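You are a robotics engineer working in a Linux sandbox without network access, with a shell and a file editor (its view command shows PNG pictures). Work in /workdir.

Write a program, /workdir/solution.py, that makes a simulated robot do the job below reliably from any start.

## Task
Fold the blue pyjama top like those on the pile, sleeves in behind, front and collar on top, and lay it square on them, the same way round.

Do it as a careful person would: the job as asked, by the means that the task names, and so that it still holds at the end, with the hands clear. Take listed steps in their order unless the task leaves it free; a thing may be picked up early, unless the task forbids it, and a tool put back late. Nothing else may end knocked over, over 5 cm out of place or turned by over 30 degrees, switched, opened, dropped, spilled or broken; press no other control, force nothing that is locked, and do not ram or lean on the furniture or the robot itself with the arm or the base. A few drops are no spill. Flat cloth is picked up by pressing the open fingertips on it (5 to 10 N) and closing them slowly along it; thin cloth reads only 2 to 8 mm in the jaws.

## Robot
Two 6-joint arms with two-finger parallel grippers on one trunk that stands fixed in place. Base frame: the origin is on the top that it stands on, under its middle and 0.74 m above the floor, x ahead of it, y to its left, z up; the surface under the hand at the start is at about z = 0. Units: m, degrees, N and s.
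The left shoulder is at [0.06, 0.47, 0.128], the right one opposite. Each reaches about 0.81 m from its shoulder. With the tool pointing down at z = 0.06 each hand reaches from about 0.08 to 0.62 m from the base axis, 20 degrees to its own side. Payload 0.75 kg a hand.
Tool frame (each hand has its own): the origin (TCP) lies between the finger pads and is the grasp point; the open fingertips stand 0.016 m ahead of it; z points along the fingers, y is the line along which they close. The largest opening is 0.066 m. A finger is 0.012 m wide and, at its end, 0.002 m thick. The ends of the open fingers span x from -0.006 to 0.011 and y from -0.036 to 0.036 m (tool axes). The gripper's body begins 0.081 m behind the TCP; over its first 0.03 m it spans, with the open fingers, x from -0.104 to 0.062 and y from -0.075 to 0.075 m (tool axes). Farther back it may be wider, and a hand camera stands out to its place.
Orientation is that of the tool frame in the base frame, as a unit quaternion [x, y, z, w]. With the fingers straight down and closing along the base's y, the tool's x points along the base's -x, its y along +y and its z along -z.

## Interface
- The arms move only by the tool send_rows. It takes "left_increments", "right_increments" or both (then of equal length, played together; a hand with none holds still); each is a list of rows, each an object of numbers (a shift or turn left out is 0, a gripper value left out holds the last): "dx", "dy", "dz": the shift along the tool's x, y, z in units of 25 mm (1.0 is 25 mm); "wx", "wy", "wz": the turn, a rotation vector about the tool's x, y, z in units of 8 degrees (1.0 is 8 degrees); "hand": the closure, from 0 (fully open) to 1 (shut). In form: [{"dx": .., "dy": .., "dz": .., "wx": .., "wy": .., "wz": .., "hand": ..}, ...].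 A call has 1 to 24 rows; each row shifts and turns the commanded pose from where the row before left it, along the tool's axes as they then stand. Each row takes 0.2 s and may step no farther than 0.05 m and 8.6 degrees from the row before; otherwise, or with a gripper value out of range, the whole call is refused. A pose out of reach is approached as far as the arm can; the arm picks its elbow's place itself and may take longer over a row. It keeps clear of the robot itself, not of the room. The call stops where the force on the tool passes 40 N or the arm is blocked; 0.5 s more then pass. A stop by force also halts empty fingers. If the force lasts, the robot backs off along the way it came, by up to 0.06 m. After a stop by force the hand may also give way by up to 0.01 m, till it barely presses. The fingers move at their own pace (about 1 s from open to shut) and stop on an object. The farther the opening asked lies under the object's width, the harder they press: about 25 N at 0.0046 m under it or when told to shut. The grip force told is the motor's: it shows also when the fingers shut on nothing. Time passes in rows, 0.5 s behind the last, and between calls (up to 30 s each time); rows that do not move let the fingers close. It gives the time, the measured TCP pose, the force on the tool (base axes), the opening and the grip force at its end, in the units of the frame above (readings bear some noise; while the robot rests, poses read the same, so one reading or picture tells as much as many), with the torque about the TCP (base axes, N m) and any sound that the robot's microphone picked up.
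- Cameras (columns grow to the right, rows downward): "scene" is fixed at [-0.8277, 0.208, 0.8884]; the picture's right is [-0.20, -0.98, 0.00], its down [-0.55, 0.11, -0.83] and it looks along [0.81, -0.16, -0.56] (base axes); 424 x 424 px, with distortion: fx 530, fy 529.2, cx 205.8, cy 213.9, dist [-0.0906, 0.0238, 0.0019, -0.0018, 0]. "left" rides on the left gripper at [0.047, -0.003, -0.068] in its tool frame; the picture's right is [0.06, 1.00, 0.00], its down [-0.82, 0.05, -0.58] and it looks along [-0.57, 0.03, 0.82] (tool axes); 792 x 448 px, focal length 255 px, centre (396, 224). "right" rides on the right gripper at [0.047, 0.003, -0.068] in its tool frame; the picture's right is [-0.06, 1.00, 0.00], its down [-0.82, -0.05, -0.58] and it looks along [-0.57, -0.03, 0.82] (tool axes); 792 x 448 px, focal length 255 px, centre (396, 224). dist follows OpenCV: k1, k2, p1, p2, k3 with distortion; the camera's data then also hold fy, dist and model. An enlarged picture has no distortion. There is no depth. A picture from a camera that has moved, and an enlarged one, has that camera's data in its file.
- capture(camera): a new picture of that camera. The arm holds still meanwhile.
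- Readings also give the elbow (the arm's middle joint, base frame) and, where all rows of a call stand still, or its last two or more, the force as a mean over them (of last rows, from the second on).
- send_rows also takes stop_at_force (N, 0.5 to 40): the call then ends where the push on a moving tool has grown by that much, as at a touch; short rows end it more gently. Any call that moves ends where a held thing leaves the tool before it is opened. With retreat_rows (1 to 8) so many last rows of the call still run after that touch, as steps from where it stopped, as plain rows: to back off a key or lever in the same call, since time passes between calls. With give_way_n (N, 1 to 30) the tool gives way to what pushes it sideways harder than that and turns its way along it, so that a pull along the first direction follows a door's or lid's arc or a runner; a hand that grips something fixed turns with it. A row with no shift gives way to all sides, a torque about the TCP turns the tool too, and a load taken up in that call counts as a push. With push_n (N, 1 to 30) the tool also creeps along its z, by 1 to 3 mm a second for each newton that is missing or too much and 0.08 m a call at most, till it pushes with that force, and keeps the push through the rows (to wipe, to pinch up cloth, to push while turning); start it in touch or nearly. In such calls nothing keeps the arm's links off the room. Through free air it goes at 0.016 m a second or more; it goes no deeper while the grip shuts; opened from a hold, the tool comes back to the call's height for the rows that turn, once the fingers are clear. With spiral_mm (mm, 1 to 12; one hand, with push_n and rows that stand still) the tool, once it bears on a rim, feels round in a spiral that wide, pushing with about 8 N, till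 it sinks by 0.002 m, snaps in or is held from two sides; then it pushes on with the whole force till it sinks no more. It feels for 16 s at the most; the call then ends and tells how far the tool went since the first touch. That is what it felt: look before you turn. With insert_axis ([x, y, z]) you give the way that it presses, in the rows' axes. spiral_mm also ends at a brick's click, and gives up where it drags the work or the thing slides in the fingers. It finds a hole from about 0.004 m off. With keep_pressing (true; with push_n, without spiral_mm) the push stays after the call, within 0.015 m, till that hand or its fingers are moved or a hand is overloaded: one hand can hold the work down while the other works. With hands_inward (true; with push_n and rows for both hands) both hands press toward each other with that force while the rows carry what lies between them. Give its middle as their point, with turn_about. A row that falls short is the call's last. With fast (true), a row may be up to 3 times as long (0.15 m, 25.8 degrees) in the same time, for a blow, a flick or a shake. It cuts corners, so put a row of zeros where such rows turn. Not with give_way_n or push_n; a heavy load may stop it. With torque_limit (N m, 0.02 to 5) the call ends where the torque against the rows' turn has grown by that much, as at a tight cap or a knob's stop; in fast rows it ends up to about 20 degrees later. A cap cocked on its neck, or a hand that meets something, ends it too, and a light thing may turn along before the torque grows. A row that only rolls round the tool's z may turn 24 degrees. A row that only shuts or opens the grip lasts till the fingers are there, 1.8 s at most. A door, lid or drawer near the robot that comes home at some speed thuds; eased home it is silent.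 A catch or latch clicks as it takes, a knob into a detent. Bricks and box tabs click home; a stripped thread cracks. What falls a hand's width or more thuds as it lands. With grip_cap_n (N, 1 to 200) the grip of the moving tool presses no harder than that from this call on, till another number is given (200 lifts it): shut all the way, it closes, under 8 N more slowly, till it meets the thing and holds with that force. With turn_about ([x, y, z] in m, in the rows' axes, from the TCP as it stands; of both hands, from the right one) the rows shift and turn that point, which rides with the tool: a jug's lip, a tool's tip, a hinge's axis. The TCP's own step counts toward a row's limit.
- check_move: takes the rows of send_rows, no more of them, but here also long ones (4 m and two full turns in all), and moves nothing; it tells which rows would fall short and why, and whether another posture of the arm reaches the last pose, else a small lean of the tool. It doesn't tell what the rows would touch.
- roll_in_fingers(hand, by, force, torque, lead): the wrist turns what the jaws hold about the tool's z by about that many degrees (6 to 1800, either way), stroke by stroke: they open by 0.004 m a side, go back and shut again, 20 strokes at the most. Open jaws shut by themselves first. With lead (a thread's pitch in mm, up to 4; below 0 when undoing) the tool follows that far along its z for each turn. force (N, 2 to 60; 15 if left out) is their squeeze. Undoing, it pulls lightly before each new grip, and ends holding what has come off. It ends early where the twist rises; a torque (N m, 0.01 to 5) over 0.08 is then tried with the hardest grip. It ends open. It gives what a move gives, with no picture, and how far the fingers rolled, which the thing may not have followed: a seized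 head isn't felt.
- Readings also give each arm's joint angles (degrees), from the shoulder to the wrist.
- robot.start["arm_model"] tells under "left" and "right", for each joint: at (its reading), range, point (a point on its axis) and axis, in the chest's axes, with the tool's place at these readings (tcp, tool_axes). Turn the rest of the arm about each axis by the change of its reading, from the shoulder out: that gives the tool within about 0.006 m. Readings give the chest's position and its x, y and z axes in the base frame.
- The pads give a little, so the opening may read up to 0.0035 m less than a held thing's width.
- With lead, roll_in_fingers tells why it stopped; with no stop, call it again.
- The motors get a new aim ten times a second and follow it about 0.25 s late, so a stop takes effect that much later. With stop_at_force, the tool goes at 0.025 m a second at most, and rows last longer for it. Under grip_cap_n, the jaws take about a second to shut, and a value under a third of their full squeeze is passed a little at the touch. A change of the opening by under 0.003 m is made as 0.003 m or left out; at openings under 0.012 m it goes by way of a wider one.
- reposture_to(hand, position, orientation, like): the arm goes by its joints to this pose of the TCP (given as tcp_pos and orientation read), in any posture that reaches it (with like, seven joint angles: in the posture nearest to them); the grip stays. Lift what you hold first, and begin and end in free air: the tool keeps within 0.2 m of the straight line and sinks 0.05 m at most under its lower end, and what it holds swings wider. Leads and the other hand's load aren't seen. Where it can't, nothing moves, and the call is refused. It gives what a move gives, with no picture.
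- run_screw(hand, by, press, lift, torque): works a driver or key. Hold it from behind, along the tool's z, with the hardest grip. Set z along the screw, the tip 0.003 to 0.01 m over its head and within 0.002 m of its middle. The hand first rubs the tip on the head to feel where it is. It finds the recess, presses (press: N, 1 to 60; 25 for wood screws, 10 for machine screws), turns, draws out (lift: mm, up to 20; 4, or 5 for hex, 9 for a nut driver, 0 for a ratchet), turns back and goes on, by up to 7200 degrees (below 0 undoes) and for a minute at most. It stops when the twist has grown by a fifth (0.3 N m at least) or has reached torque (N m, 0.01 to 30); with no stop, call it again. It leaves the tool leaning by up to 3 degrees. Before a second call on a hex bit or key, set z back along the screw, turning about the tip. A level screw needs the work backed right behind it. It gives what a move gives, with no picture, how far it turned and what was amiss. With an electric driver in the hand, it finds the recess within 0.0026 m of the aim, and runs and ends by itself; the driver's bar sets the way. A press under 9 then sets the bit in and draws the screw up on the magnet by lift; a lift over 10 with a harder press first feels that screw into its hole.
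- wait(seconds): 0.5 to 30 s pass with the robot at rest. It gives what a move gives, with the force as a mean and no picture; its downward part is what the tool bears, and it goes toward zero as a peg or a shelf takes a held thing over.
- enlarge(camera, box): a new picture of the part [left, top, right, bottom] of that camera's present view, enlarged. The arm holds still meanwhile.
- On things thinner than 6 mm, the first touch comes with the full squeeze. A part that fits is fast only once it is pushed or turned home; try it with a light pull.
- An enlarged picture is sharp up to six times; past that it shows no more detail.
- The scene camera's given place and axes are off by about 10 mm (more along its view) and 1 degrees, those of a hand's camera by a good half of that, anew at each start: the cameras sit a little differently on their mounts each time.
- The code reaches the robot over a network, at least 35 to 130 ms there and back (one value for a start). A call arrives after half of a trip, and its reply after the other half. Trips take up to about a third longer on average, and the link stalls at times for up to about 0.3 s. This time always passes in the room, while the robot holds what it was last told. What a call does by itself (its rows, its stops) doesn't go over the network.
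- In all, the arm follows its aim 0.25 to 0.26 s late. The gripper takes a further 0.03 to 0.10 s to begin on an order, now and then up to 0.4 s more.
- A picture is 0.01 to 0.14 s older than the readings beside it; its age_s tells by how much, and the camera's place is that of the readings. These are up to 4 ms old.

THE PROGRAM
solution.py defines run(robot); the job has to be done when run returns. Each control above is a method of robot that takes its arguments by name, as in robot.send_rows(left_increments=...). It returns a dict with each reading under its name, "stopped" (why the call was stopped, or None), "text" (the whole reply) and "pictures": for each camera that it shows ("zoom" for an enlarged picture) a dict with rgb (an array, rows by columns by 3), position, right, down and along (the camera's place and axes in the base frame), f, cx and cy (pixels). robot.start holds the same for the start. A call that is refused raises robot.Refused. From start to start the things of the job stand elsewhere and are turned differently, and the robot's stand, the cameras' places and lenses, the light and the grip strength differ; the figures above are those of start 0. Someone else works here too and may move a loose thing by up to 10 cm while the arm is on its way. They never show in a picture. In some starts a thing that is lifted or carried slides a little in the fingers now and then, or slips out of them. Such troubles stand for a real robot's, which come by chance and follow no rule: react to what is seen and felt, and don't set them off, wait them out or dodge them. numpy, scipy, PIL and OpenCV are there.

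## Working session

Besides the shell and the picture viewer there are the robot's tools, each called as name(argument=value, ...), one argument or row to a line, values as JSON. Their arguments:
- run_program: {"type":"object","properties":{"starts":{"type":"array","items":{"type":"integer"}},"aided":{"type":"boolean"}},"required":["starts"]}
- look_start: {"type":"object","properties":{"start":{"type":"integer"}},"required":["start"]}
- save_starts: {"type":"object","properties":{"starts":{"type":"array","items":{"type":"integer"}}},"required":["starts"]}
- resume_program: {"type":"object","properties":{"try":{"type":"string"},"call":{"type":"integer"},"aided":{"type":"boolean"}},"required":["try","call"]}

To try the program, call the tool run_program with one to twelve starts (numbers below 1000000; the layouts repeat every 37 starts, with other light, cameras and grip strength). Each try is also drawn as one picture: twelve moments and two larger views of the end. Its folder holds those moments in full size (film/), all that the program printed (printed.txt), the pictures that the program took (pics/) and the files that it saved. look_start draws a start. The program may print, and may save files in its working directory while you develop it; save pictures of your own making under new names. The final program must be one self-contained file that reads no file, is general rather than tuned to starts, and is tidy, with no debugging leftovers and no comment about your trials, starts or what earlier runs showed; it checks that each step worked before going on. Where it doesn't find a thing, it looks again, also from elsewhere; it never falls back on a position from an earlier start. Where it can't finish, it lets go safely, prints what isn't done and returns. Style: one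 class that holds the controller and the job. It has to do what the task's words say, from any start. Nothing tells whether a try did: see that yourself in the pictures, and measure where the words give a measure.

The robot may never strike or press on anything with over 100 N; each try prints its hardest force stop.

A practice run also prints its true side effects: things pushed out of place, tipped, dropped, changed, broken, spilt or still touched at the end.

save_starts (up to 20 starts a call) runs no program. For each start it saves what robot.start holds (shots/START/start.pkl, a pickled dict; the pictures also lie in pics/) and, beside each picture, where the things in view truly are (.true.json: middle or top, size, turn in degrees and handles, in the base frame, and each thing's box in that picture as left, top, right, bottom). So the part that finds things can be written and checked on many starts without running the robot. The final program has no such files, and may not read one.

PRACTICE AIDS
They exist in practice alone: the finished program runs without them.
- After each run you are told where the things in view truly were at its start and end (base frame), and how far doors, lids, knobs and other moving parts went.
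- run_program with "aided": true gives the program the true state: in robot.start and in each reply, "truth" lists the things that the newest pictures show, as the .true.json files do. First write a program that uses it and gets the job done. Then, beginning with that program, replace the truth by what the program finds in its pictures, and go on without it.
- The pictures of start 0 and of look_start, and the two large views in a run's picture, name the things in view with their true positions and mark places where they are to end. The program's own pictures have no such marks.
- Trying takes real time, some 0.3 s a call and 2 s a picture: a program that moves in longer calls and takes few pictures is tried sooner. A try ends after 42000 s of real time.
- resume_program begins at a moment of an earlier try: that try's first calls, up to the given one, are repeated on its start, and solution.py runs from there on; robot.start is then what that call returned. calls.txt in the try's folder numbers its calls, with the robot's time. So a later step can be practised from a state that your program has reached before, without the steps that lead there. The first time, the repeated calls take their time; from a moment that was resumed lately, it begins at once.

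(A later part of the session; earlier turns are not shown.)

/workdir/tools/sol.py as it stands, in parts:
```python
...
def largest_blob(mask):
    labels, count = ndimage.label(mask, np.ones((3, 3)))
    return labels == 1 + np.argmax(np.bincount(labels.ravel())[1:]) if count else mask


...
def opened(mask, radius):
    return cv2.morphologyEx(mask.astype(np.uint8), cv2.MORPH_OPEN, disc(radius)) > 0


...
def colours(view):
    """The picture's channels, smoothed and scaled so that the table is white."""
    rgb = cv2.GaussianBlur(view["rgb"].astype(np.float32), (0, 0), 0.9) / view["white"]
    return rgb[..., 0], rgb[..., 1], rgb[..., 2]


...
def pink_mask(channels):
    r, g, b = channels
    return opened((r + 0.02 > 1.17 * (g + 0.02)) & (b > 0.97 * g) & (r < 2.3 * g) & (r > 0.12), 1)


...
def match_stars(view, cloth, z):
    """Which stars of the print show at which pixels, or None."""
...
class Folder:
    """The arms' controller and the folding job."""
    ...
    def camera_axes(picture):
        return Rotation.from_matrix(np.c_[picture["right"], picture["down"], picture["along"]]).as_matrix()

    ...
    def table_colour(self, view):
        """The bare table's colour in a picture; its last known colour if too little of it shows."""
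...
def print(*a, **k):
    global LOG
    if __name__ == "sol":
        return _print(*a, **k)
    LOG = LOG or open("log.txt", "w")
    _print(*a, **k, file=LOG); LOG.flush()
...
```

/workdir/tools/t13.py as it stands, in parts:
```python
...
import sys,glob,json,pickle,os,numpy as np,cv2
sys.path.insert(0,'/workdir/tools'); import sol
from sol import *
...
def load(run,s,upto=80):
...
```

View /workdir/v/m.png

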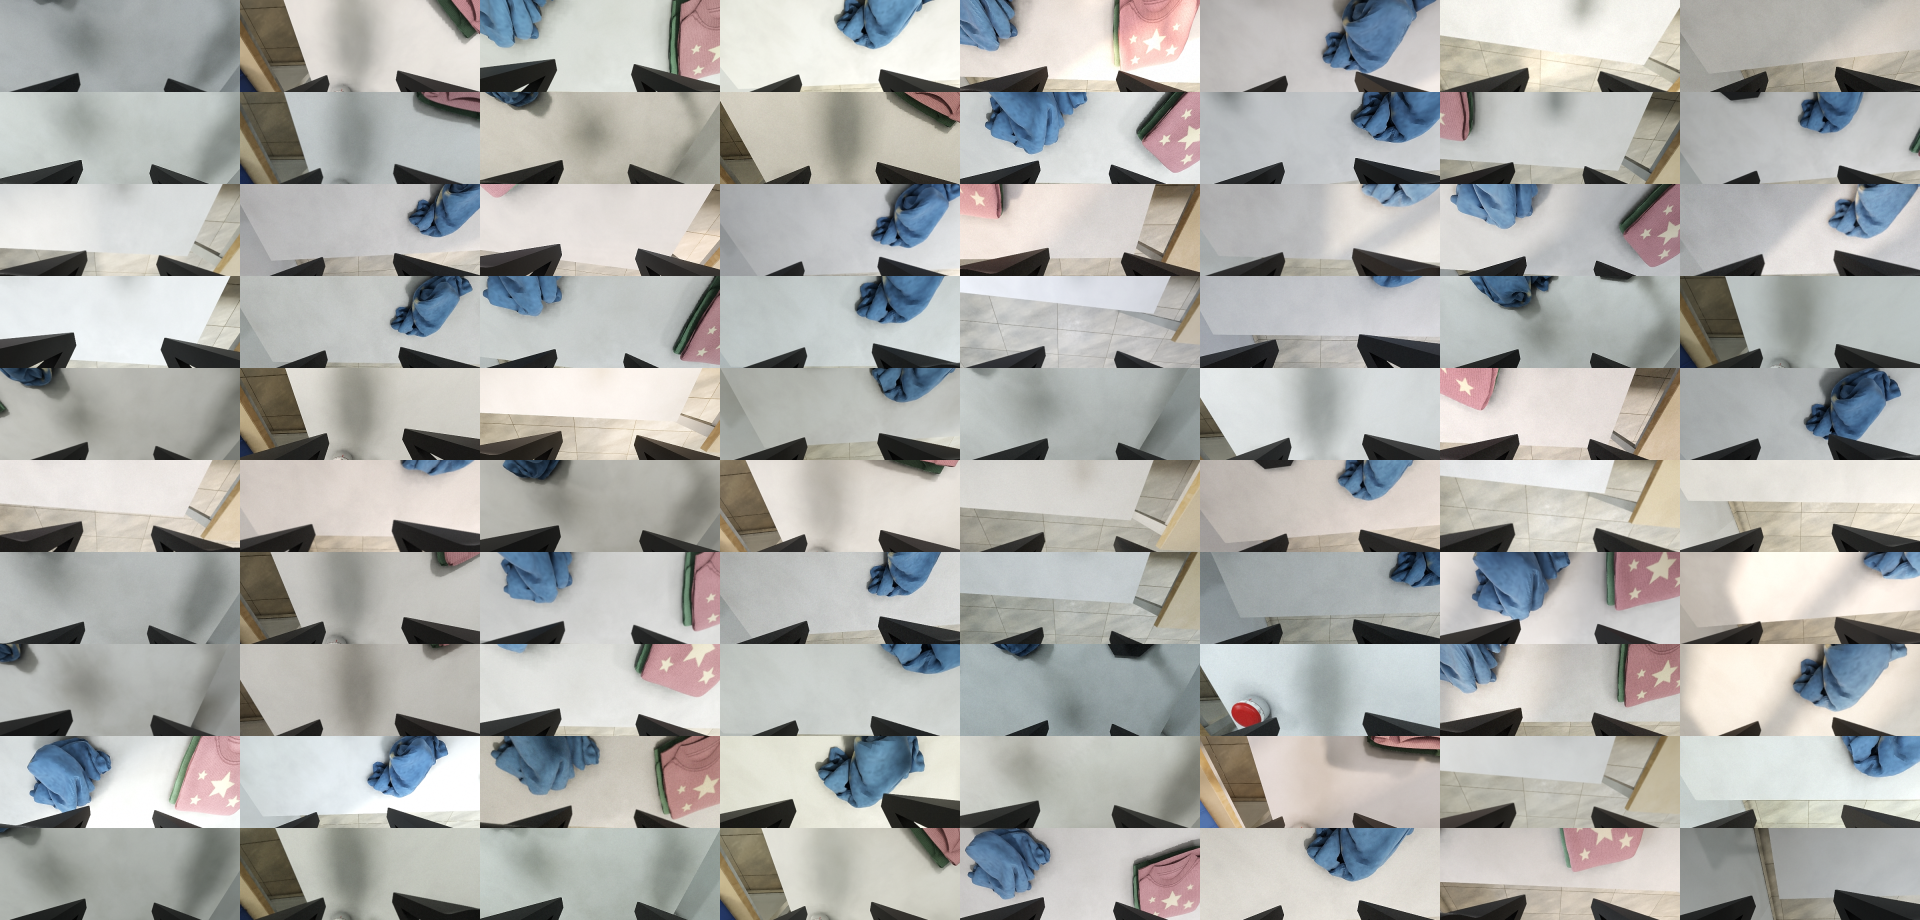

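```bash
cd /workdir && cat > tools/views.py <<'E'
"""Offline views (nominal poses) of saved pictures."""
import sys,glob,json,pickle,os,numpy as np,cv2
sys.path.insert(0,'/workdir/tools'); import sol
def views(d,upto=80,first=0):
    f=sol.Folder.__new__(sol.Folder); f.white={h:None for h in sol.SIDES}; h=None
    for p in sorted(glob.glob(d+'/pics/*.png')):
        n=p.split('/')[-1]
        if int(n[:3])>upto: break
        if 'scene' in n: continue
        if 'zoom' not in n: h='left' if 'left' in n else 'right'
        if int(n[:3])<first: continue
        j=json.load(open(p[:-4]+'.json'))
        if 'position' not in j or j['position'][0]<-0.3 or j['position'][2]>0.8: continue
        v=dict(hand=h,name=p,rgb=cv2.imread(p)[...,::-1].copy(),f=j['f'],centre=np.array([j['cx'],j['cy']])-.5,origin=np.array(j['position']),axes=sol.Folder.camera_axes(j))
        v['white']=f.table_colour(v); yield v
E
python3 - <<'E'
import sys; sys.path.insert(0,'/workdir/tools')
from views import *
H=np.zeros((300,400))
ds=glob.glob('/workdir/shots/5*')+glob.glob('/workdir/runs/01[5-7]_*')
for d in ds:
    for k,v in enumerate(views(d,45)):
        if 'runs' in d and k%3: continue
        r,g,b=[np.log(c[::3,::3]+0.02) for c in sol.colours(v)]
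        ok=(g>np.log(0.2))
        u=(r-b)[ok]; w=(g-(r+b)/2)[ok]
        H+=np.histogram2d(w,u,bins=(300,400),range=((-.45,.45),(-1.3,1.1)))[0]
im=cv2.applyColorMap((np.log1p(H)/np.log1p(H.max())*255).astype('u1'),cv2.COLORMAP_JET); im=cv2.resize(im,(1200,900),interpolation=0)
for u in np.arange(-1.2,1.1,.2): x=int((u+1.3)/2.4*1200); cv2.line(im,(x,0),(x,900),(255,255,255),1); cv2.putText(im,f'{u:.1f}',(x,15),0,.5,(255,255,255))
for w in np.arange(-.4,.45,.1): y=int((w+.45)/.9*900); cv2.line(im,(0,y),(1200,y),(255,255,255),1); cv2.putText(im,f'{w:.1f}',(0,y),0,.5,(255,255,255))
cv2.imwrite('/workdir/v/m.png',im)
E
```

```text
(no output)
```

View /workdir/v/m.png

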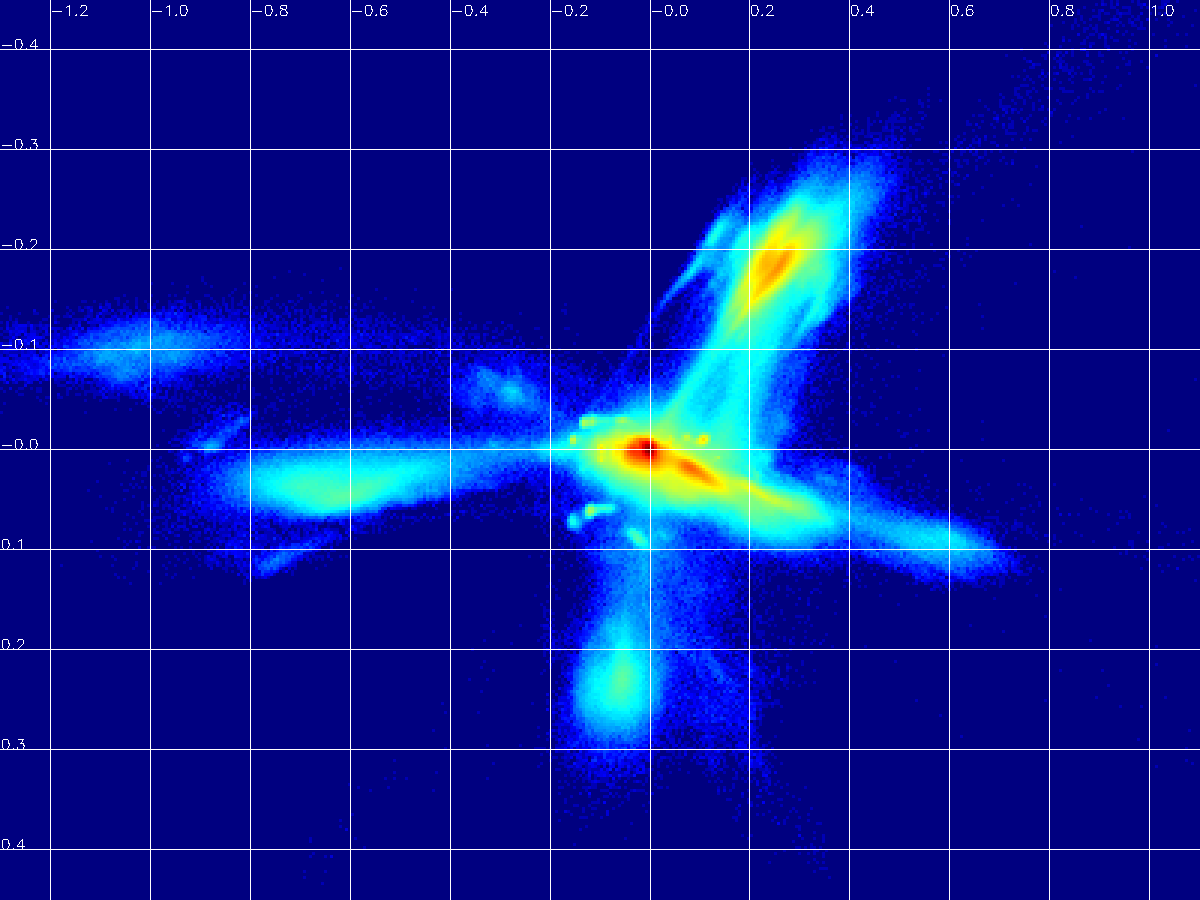

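```bash
cd /workdir && python3 - <<'E'
import sys; sys.path.insert(0,'/workdir/tools')
from views import *
from sol import *
def pink2(ch):
    r,g,b=(np.log(c+0.02) for c in ch); w=g-(r+b)/2
    return opened((w<-0.085)&(w>-0.38)&(r>b-0.03)&(ch[0]>0.12),1)
tot=np.zeros(3,int); bad=[]
for d in sorted(glob.glob('/workdir/runs/01[4-7]_*')):
    n=np.zeros(3,int); s=''
    for v in views(d,80):
        if 'zoom' not in v['name']: continue
        a=match_stars(v,largest_blob(pink_mask(colours(v))),.048); b=match_stars(v,largest_blob(pink2(colours(v))),.048)
        n+=[1,a is not None,b is not None]; s+=v['hand'][0]+(str(len(b[0])) if b else '-')
        if b is None: bad.append(v['name'])
    print(d[-14:],n,s); tot+=n
print(tot); pickle.dump(bad,open('/tmp/bad.pkl','wb'))
E
```

```text
ns/014_start39 [18 14 15] l-r-l5l4l4l4l5l5l5l4r4r5r5r5r5r-r4r5
ns/014_start41 [17 11 11] l-l-l5l5l5l5l-l5l-r5r5r5r5r-r4r5r-
ns/014_start42 [17 14 14] l-r-l5l5l5l5l5l5l-l4r5r5r5r4r4r5r4
ns/014_start44 [17 15 15] l5l5l-l5l5l-l5l5l5r5r5r5r5r5r4r5r5
ns/014_start49 [18 10 10] l-r-r-r-r-r4r-r5r5r-l5l5l5l5l5l5l5l-
ns/014_start53 [18 15 15] l-r-r5r5r5r4r4r-r5r4l4l4l5l5l5l5l5l4
ns/014_start57 [18 15 15] l5r-l4l5l5l5l4l4l5l4r5r-r5r5r5r-r5r4
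ns/014_start59 [18 16 16] l-r-l5l5l5l5l5l5l5l5r5r5r5r5r5r5r4r4
ns/014_start60 [17 15 15] l-r4r5r-r4r5r5r5r5r5l5l5l5l5l5l4l5
ns/014_start63 [18 17 17] l5r4l5l5l5l5l-l4l4l5r5r4r4r5r5r4r5r4
ns/014_start68 [17 16 16] l5l5l5l5l5l5l5l5l5r5r4r5r5r5r-r5r5
ns/014_start70 [17 12 12] l-r4l5l5l-l5l-l5l5l-r4r-r5r5r5r4r5
s/015_start102 [17 13 12] l5l5l5l5l5l5l5l4l-r-r5r5r5r-r-r5r-
s/015_start106 [18 13 13] l5r-l5l5l-l5l5l5l-l5r4r5r4r-r4r5r5r-
s/015_start107 [17 15 15] l-r5l4l5l5l-l4l4l5l5r4r4r5r5r5r4r5
ns/015_start75 [18 13 13] l5r-l-l-l4l5l4l-l5l5r5r4r5r4r5r-r4r5
ns/015_start77 [17 12 12] r4r-r5r5r-r5r4r5r5l-l-l5l4l5l5l-l5
ns/015_start78 [17 15 15] l-l5l5l4l5l5l-l4l4r5r5r5r5r5r5r4r4
ns/015_start81 [17 15 15] l5l5l4l-l4l5l5l5l5r4r5r5r5r5r5r5r-
ns/015_start87 [17 15 16] l5l4l5l5l5l5l4l4l5r4r4r5r4r4r4r5r-
ns/015_start89 [18 14 14] l5r-l-l5l5l4l-l5l4l5r5r5r5r4r-r5r5r5
ns/015_start90 [18 16 16] l-r-r4r4r5r5r5r5r4r5l4l5l5l5l5l5l5l4
ns/015_start93 [18 15 15] l-r4r4r5r4r5r5r-r4r5l4l-l5l5l4l4l5l4
ns/015_start97 [18 16 16] l-r-r5r4r5r4r4r5r5r5l5l5l5l5l5l4l4l5
s/016_start111 [17 11 11] r-r-r5r-r4r-r5r4r5l5l4l5l5l5l5l-l-
s/016_start112 [18 13 13] l5r-l5l-l5l5l4l-l-l5r5r4r5r4r5r-r4r5
s/016_start113 [18 14 14] l-r-l5l-l5l5l5l4l5l5r4r5r5r4r5r5r5r-
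s/016_start114 [17 10 11] r-r-r-r4r5r-r-r5r5l5l4l5l5l5l5l4l-
s/016_start115 [17 12 12] l-r-l-l5l5l5l5l4l4l-r4r5r4r5r-r5r5
s/016_start116 [18 15 15] l-r-l5l5l4l5l4l5l4l-r5r4r4r5r4r5r4r4
s/016_start117 [18 14 14] l-r-r5r5r4r5r5r5r4r5l5l5l5l5l5l5l-l-
s/016_start118 [17 14 14] l5l5l4l-l5l5l5l5l5r5r5r5r5r-r-r5r5
s/016_start119 [17 11 11] l-l4l4l-l-l5l4l4l4r5r5r-r5r5r4r-r-
s/016_start120 [18 17 17] l4r-l4l5l5l5l5l5l5l4r5r5r5r5r4r4r5r5
s/016_start123 [17 11 11] l-r-r-r-r5r5r-r4r5r-l5l5l5l5l5l5l5
s/016_start125 [18 14 14] l5r-l-l-l5l5l5l5l5l5r4r5r5r5r5r5r-r4
s/017_start149 [18 13 13] l5r-l5l5l5l5l-l-l-l5r5r5r5r4r5r-r4r5
s/017_start151 [17 12 12] r-r-r4r5r5r4r4r5r-l-l4l5l5l5l5l5l-
s/017_start152 [17 13 13] l-l5l5l4l5l5l4l4l-r4r5r5r5r-r4r5r-
s/017_start155 [17 16 16] l5l5l5l5l5l-l5l5l5r5r5r5r5r5r4r5r5
s/017_start158 [18 15 15] l-r-r4r5r4r4r5r5r5r5l5l5l5l5l5l5l4l-
s/017_start159 [17  9 10] l5l5l5l5l-l-l5l-l5r-r5r4r-r5r-r-r5
s/017_start162 [17 14 14] l5r-l5l5l5l-l5l4l5l4r4r5r5r5r5r5r-
s/017_start163 [18 13 14] l5r-l-l5l4l4l-l5l4l4r5r5r5r5r-r5r5r5
s/017_start164 [18 14 15] l-r-r4r5r-r5r5r4r5r4l4l4l5l5l5l5l5l4
s/017_start171 [18 16 16] l-r4r5r4r4r5r4r-r4r5l5l5l5l5l5l4l5l4
s/017_start173 [18  3 15] l5r-l5l5l4l4l5l5l5l4r-r5r4r-r4r4r5r5
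s/017_start179 [18 15 15] l5r-l5l5l4l5l5l5l5l5r5r5r-r-r5r5r5r5
[841 651 668]
```

```bash
cd /workdir && for s in 151 158 149; do echo == $s; grep -v "^      truth\|seen\|^push" runs/017_start$s/log.txt | cut -c1-260 | tail -32; done
```

```text
== 151
{'PLEATS': [[(-0.035, 0.085, 0.5, 0), (0.07, 0.07, 0.4, 0)], [(-0.05, 0.01, 0.275, 0), (-0.115, 0, 0.205, 0)], [(-0.09, 0, 0.18, 0), (-0.02, 0, 0.125, 0)], [(0.05, 0, 0.07, 0), (0.1, 0, 0.04, 0)]], 'SWEEP': 0.025}
[cal] #70 t=58.2 wall=67 | l [0.392 0.415 0.191] e[-0. -0. -5.] F[6.7, -0.3, 1.7] g66.0 | r [ 0.326 -0.528  0.362] e[-2.  0.  2.] F[-0.4, 0.5, -0.1] g66.0
misses [0.11 0.08 0.05 0.11 0.04 0.04 0.07 0.05 0.07 0.08 0.04 0.11] pile [   0.227   -0.294 -102.743] true [   0.23    -0.298 -103.   ]
[heap] #78 t=66.1 wall=76 | l [0.308 0.403 0.335] e[ 3.  3. -6.] F[5.3, -0.4, 5.2] g66.0 | r [ 0.304 -0.09   0.353] e[ 1. -0.  0.] F[-5.4, -7.1, -6.7] g66.0
edge 0.56
OUT True [ 0.264 -0.208  2.   ]
[heap] #111 t=123.6 wall=163 | l [0.304 0.433 0.338] e[-0. -2. -3.] F[5.3, -1.2, 4.9] g66.0 | r [ 0.302 -0.047  0.321] e[-0. -3. -1.] F[-5.1, -9.1, -5.3] g66.0
      press #114 66 {'left': 2.4, 'right': 4.8}
[pinch True] #114 t=131.7 wall=274 | l [0.078 0.278 0.016] e[1. 2. 8.] F[0.5, 1.6, 10.6] g2.4 | r [0.271 0.131 0.024] e[ 3. -3.  7.] F[3.6, 5.9, 10.2] g4.8
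[stretch True] #120 t=139.5 wall=654 | l [0.316 0.462 0.426] e[-4.  0.  6.] F[-3.1, -0.6, -7.3] g2.4 | r [ 0.321 -0.226  0.424] e[1. 6. 4.] F[3.6, 4.6, 4.5] g4.5
spread True
[L] #132 t=154.6 wall=969 | l [0.304 0.432 0.348] e[-1. -4.  7.] F[5.9, -1.5, 5.6] g65.7 | r [ 0.304 -0.046  0.333] e[ 2. -3. 11.] F[0.3, -1.1, 1.0] g66.0
TOP {'origin': [0.262, 0.16], 'axes': [[0.998, -0.06], [0.06, 0.998]], 'length': 0.233, 'star': 0.061, 'skew': -0.019, 'waves': [0.002, 0.003], 'hem': [-0.139, 0.137], 'shoulders': [0.115, 0.117]}
      press #135 30 {'left': 0.0, 'right': 5.1}
      press #138 35 {'left': 0.0}
      press #141 40 {'left': 0.9}
[pinch False] #141 t=181.1 wall=2142 | l [0.403 0.255 0.019] e[-0. -2.  8.] F[1.3, -2.1, 6.4] g0.9 | r [0.415 0.074 0.027] e[ 2. -1.  9.] F[1.2, 1.5, 7.0] g4.8
align False
[A] #151 t=190.7 wall=2330 | l [0.304 0.435 0.35 ] e[-1. -1.  8.] F[5.7, -1.8, 5.5] g66.0 | r [ 0.305 -0.045  0.325] e[ 2. -1.  3.] F[-1.5, -2.3, -0.7] g66.0
TOP {'origin': [0.268, 0.16], 'axes': [[0.996, -0.085], [0.085, 0.996]], 'length': 0.226, 'star': 0.061, 'skew': -0.053, 'waves': [0.003, 0.005], 'hem': [-0.14, 0.135], 'shoulders': [0.115, 0.115]}
      press #154 30 {'left': 0.0, 'right': 3.0}
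      press #157 35 {'left': 0.0}
      press #160 40 {'left': 0.0}
[pinch False] #160 t=214.4 wall=3384 | l [0.407 0.259 0.018] e[ 0. -1.  8.] F[-1.6, 0.7, 7.5] g0.0 | r [0.423 0.08  0.027] e[2. 1. 9.] F[-4.0, -4.0, 7.1] g3.0
align False
[A] #170 t=223.8 wall=3525 | l [0.302 0.434 0.343] e[-3. -2.  2.] F[6.0, -1.6, 5.2] g66.0 | r [ 0.301 -0.046  0.322] e[-2. -3. -1.] F[-4.2, -8.0, -5.7] g66.0
TOP {'origin': [0.271, 0.159], 'axes': [[0.994, -0.109], [0.109, 0.994]], 'length': 0.226, 'star': 0.061, 'skew': -0.023, 'waves': [0.002, 0.019], 'hem': [-0.143, 0.131], 'shoulders': [0.115, 0.114]}
== 158
[L] #140 t=160.8 wall=1167 | l [0.309 0.438 0.336] e[ 5.  1. -5.] F[6.1, -0.9, 5.4] g66.0 | r [ 0.303 -0.089  0.361] e[-0. -6.  3.] F[-4.4, -6.9, -7.0] g65.7
TOP {'origin': [0.246, 0.162], 'axes': [[0.999, -0.043], [0.043, 0.999]], 'length': 0.23, 'star': 0.062, 'skew': -0.032, 'waves': [0.003, 0.003], 'hem': [-0.143, 0.13], 'shoulders': [0.112, 0.12]}
      press #143 30 {'left': 0.0, 'right': 5.1}
      press #146 35 {'left': 0.0}
      press #149 40 {'left': 0.0}
[pinch False] #149 t=191.9 wall=2653 | l [0.387 0.253 0.02 ] e[-2. -3.  8.] F[1.2, -2.6, 8.0] g0.0 | r [0.398 0.082 0.023] e[ 1.  5. 11.] F[-1.8, -4.4, 8.7] g5.1
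align False
[A] #159 t=201.4 wall=2810 | l [0.309 0.439 0.343] e[5. 2. 2.] F[5.8, -1.5, 6.1] g66.0 | r [ 0.305 -0.086  0.358] e[ 1. -3.  1.] F[-7.5, -9.4, -8.4] g66.0
TOP {'origin': [0.251, 0.164], 'axes': [[0.998, -0.057], [0.057, 0.998]], 'length': 0.224, 'star': 0.061, 'skew': -0.05, 'waves': [0.002, 0.003], 'hem': [-0.142, 0.131], 'shoulders': [0.113, 0.121]}
      press #162 30 {'left': 0.3, 'right': 4.2}
      press #165 35 {'left': 0.0}
      press #168 40 {'left': 1.5}
[pinch True] #168 t=232.5 wall=4298 | l [0.391 0.258 0.02 ] e[-1. -2.  8.] F[-2.1, 1.0, 6.6] g1.5 | r [0.405 0.087 0.023] e[ 2.  5. 11.] F[-3.1, -4.0, 8.9] g4.2
align True
[A] #179 t=243.0 wall=4527 | l [0.308 0.441 0.34 ] e[ 3.  4. -1.] F[6.6, -0.3, 5.0] g66.0 | r [ 0.305 -0.087  0.355] e[ 2. -3. -2.] F[-5.0, -8.7, -7.6] g66.0
TOP {'origin': [0.274, 0.158], 'axes': [[0.996, -0.086], [0.086, 0.996]], 'length': 0.206, 'star': 0.076, 'skew': 0.029, 'waves': [0.004, 0.004], 'hem': [-0.139, 0.136], 'shoulders': [0.1, 0.126]}
pile [ 0.271 -0.209  0.151] [ 0.275 -0.205  1.   ]
      press #186 45 {'left': 5.1, 'right': 5.1}
[pinch True] #186 t=255.9 wall=4854 | l [0.441 0.073 0.02 ] e[2. 0. 8.] F[1.9, -1.4, 11.2] g5.1 | r [0.303 0.066 0.022] e[3. 6. 9.] F[-2.6, -4.2, 8.5] g5.1
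[hang] #190 t=265.1 wall=5390 | l [ 0.232 -0.062  0.579] e[ 4.  1. -2.] F[-3.0, 6.6, -10.5] g4.5 | r [ 0.235 -0.214  0.576] e[ 6.  1. -8.] F[-0.5, 2.8, -4.2] g4.5
[z0] #192 t=265.1 wall=5399 | l [ 0.232 -0.062  0.579] e[ 4.  1. -2.] F[-3.0, 6.6, -10.5] g4.5 | r [ 0.235 -0.214  0.576] e[ 6.  1. -8.] F[-0.5, 2.8, -4.2] g4.5
      in pile: hands [[-40, 144], [-40, -9]] cuffs/shoulders/neck [[-110, 27], [-8, -14], [2, 121], [-29, 125], [-46, 149]] z [54, 264, 577, 348, 508]
[z1] #195 t=267.9 wall=5485 | l [ 0.34  -0.076  0.452] e[ 1.  2. -1.] F[-7.7, 9.9, -9.1] g4.5 | r [ 0.339 -0.229  0.453] e[-1. -2. -4.] F[-5.9, -1.8, -9.3] g4.5
      in pile: hands [[67, 128], [64, -25]] cuffs/shoulders/neck [[-109, 28], [94, -38], [108, 105], [69, 109], [65, 139]] z [35, 129, 439, 212, 374]
[z2] #198 t=271.4 wall=5608 | l [ 0.161 -0.148  0.268] e[4. 3. 7.] F[1.4, -2.4, 3.1] g4.5 | r [ 0.159 -0.292  0.257] e[ 3.  2. -6.] F[3.0, 4.4, 4.0] g4.5
      in pile: hands [[-113, 59], [-117, -85]] cuffs/shoulders/neck [[-108, 28], [11, -36], [-84, 41], [-30, 26], [-128, 71]] z [34, 54, 232, 76, 182]
[z3] #201 t=273.7 wall=5690 | l [ 0.249 -0.149  0.185] e[-2.  3.  4.] F[-2.8, 7.7, -1.4] g4.5 | r [ 0.251 -0.292  0.182] e[-0.  2. -1.] F[-0.8, -0.2, 3.1] g4.5
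      in pile: hands [[-25, 57], [-26, -86]] cuffs/shoulders/neck [[-107, 28], [11, -36], [-11, 44], [-33, 25], [-66, 78]] z [34, 54, 143, 76, 111]
[z4] #204 t=276.1 wall=5817 | l [ 0.367 -0.148  0.096] e[-3.  3. -0.] F[-7.0, 13.4, -1.3] g4.5 | r [ 0.367 -0.292  0.093] e[-4.  1. -5.] F[-6.7, -2.9, -0.3] g4.5
      in pile: hands [[93, 56], [91, -89]] cuffs/shoulders/neck [[-109, 28], [22, -31], [90, 37], [-25, 23], [24, 80]] z [35, 58, 59, 74, 72]
fold True
RESULT corners [[-52, -98], [107, -107], [124, 56], [-75, 72]] own [[-109, 28], [22, -31], [87, 40], [-25, 23], [22, 82]] centre [[9, -12]] 0.067 top 0.111 open 0.22 pile [ 0.275 -0.205  1.   ] [ 0.263 -0.206 -3.   ]
== 149
edge 0.52
OUT True [   0.242    0.202 -177.   ]
[heap] #118 t=139.1 wall=172 | l [0.305 0.205 0.338] e[ 1. -1. -3.] F[4.3, -5.3, 3.9] g65.9 | r [ 0.305 -0.206  0.345] e[2. 0. 3.] F[-5.3, -5.4, -6.2] g65.9
      press #121 66 {'left': 4.8, 'right': 3.3}
[pinch True] #121 t=149.4 wall=355 | l [ 0.285 -0.071  0.02 ] e[-1. -2.  9.] F[-5.7, 11.3, 6.6] g4.8 | r [ 0.375 -0.284  0.017] e[ 1. -3.  7.] F[-3.0, -5.0, 15.9] g3.3
[stretch True] #127 t=159.0 wall=862 | l [0.322 0.23  0.412] e[ 2. -2. -8.] F[3.5, -4.9, 3.8] g4.4 | r [ 0.318 -0.461  0.419] e[-2.  1. -1.] F[-2.3, 2.3, -6.7] g3.0
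spread True
[L] #139 t=175.0 wall=1367 | l [0.307 0.203 0.333] e[ 3. -3. -8.] F[6.3, -6.1, 3.1] g65.9 | r [ 0.302 -0.21   0.343] e[-1. -4.  1.] F[-4.6, -5.1, -6.1] g65.5
TOP {'origin': [0.43, -0.167], 'axes': [[-1.0, 0.012], [-0.012, -1.0]], 'length': 0.232, 'star': 0.062, 'skew': -0.018, 'waves': [0.002, 0.004], 'hem': [-0.136, 0.138], 'shoulders': [0.122, 0.12]}
      press #142 30 {'left': 6.3, 'right': 6.3}
[pinch True] #142 t=186.1 wall=1789 | l [ 0.286 -0.081  0.023] e[ 4. -3. 10.] F[-1.7, 4.4, 7.9] g6.3 | r [ 0.287 -0.254  0.021] e[3. 0. 8.] F[0.7, 0.2, 6.3] g6.3
align True
[A] #153 t=197.0 wall=2020 | l [0.307 0.204 0.331] e[  3.  -2. -10.] F[5.0, -6.2, 3.1] g65.9 | r [ 0.299 -0.208  0.348] e[-4. -1.  6.] F[-5.1, -5.9, -7.3] g65.5
TOP {'origin': [0.375, -0.169], 'axes': [[-0.999, -0.033], [0.033, -0.999]], 'length': 0.199, 'star': 0.073, 'skew': -0.106, 'waves': [0.003, 0.003], 'hem': [-0.121, 0.151], 'shoulders': [0.115, 0.111]}
pile [   0.243    0.206 -176.305] [   0.242    0.202 -177.   ]
      press #160 45 {'left': 7.0, 'right': 4.1}
[pinch True] #160 t=214.4 wall=2540 | l [ 0.361 -0.074  0.023] e[ 4. -6. 10.] F[2.2, -9.9, 13.0] g7.0 | r [ 0.227 -0.062  0.022] e[ 3.  2. 12.] F[-0.4, -1.4, 10.0] g4.1
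[hang] #165 t=224.8 wall=2973 | l [0.29  0.214 0.573] e[  9.   2. -11.] F[1.4, -2.1, -3.7] g6.3 | r [0.287 0.065 0.58 ] e[-3.  3.  1.] F[-2.7, -4.3, -3.9] g3.7
[z0] #167 t=224.8 wall=2986 | l [0.29  0.214 0.573] e[  9.   2. -11.] F[1.4, -2.1, -3.7] g6.3 | r [0.287 0.065 0.58 ] e[-3.  3.  1.] F[-2.7, -4.3, -3.9] g3.7
      in pile: hands [[-48, -9], [-38, 139]] cuffs/shoulders/neck [[-112, 49], [-7, -17], [-34, 120], [-79, 127], [-52, 126]] z [57, 267, 549, 338, 503]
[z1] #170 t=227.9 wall=3095 | l [0.177 0.214 0.45 ] e[ 5. -2. -7.] F[2.7, -5.0, 6.0] g5.9 | r [0.177 0.073 0.456] e[-3.  1.  1.] F[-1.8, -10.0, -11.3] g3.3
      in pile: hands [[65, -15], [72, 126]] cuffs/shoulders/neck [[-132, 44], [102, -33], [77, 109], [27, 110], [61, 132]] z [5, 128, 411, 191, 358]
[z2] #173 t=231.8 wall=3242 | l [0.352 0.295 0.262] e[-0.  0. -1.] F[0.2, -0.3, 2.3] g5.9 | r [0.357 0.153 0.257] e[-3. -0. -2.] F[-7.9, -11.8, -4.3] g3.3
      in pile: hands [[-115, -87], [-112, 55]] cuffs/shoulders/neck [[-132, 44], [31, -80], [-107, 37], [-95, 25], [-117, 60]] z [5, 53, 211, 56, 161]
[z3] #176 t=234.2 wall=3349 | l [0.262 0.288 0.194] e[ 4. -1. -9.] F[5.5, -3.8, 1.5] g5.9 | r [0.266 0.148 0.201] e[ 1. -1. -0.] F[-3.2, -9.9, -2.8] g3.3
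      in pile: hands [[-24, -85], [-21, 55]] cuffs/shoulders/neck [[-131, 44], [31, -80], [-23, 40], [-95, 25], [-77, 71]] z [5, 53, 150, 56, 115]
[z4] #179 t=237.2 wall=3497 | l [0.142 0.28  0.092] e[ 4. -1. -6.] F[2.5, -3.1, 2.0] g5.9 | r [0.148 0.143 0.1  ] e[ 2. -0.  3.] F[-0.9, -6.1, -1.1] g3.3
      in pile: hands [[95, -83], [97, 54]] cuffs/shoulders/neck [[-132, 44], [32, -81], [80, 42], [-95, 25], [11, 73]] z [5, 53, 54, 57, 70]
fold True
RESULT corners [[-130, 47], [-81, -100], [112, -92], [113, 89]] own [[-132, 44], [31, -81], [78, 42], [-95, 25], [10, 73]] centre [[-8, -21]] 0.064 top 0.097 open 0.26 pile [   0.242    0.202 -177.   ] [   0.255    0.212 -179.   ]
BACK True
RESULT corners [[105, -100], [113, 88], [-83, 91], [-85, -101]] own [[-125, 38], [31, -83], [78, 36], [-95, 25], [11, 71]] centre [[-9, -23]] 0.063 top 0.095 open 0.26 pile [ 0.283  0.264 67.   ] [ 0.276  0.262 66.   ]
```

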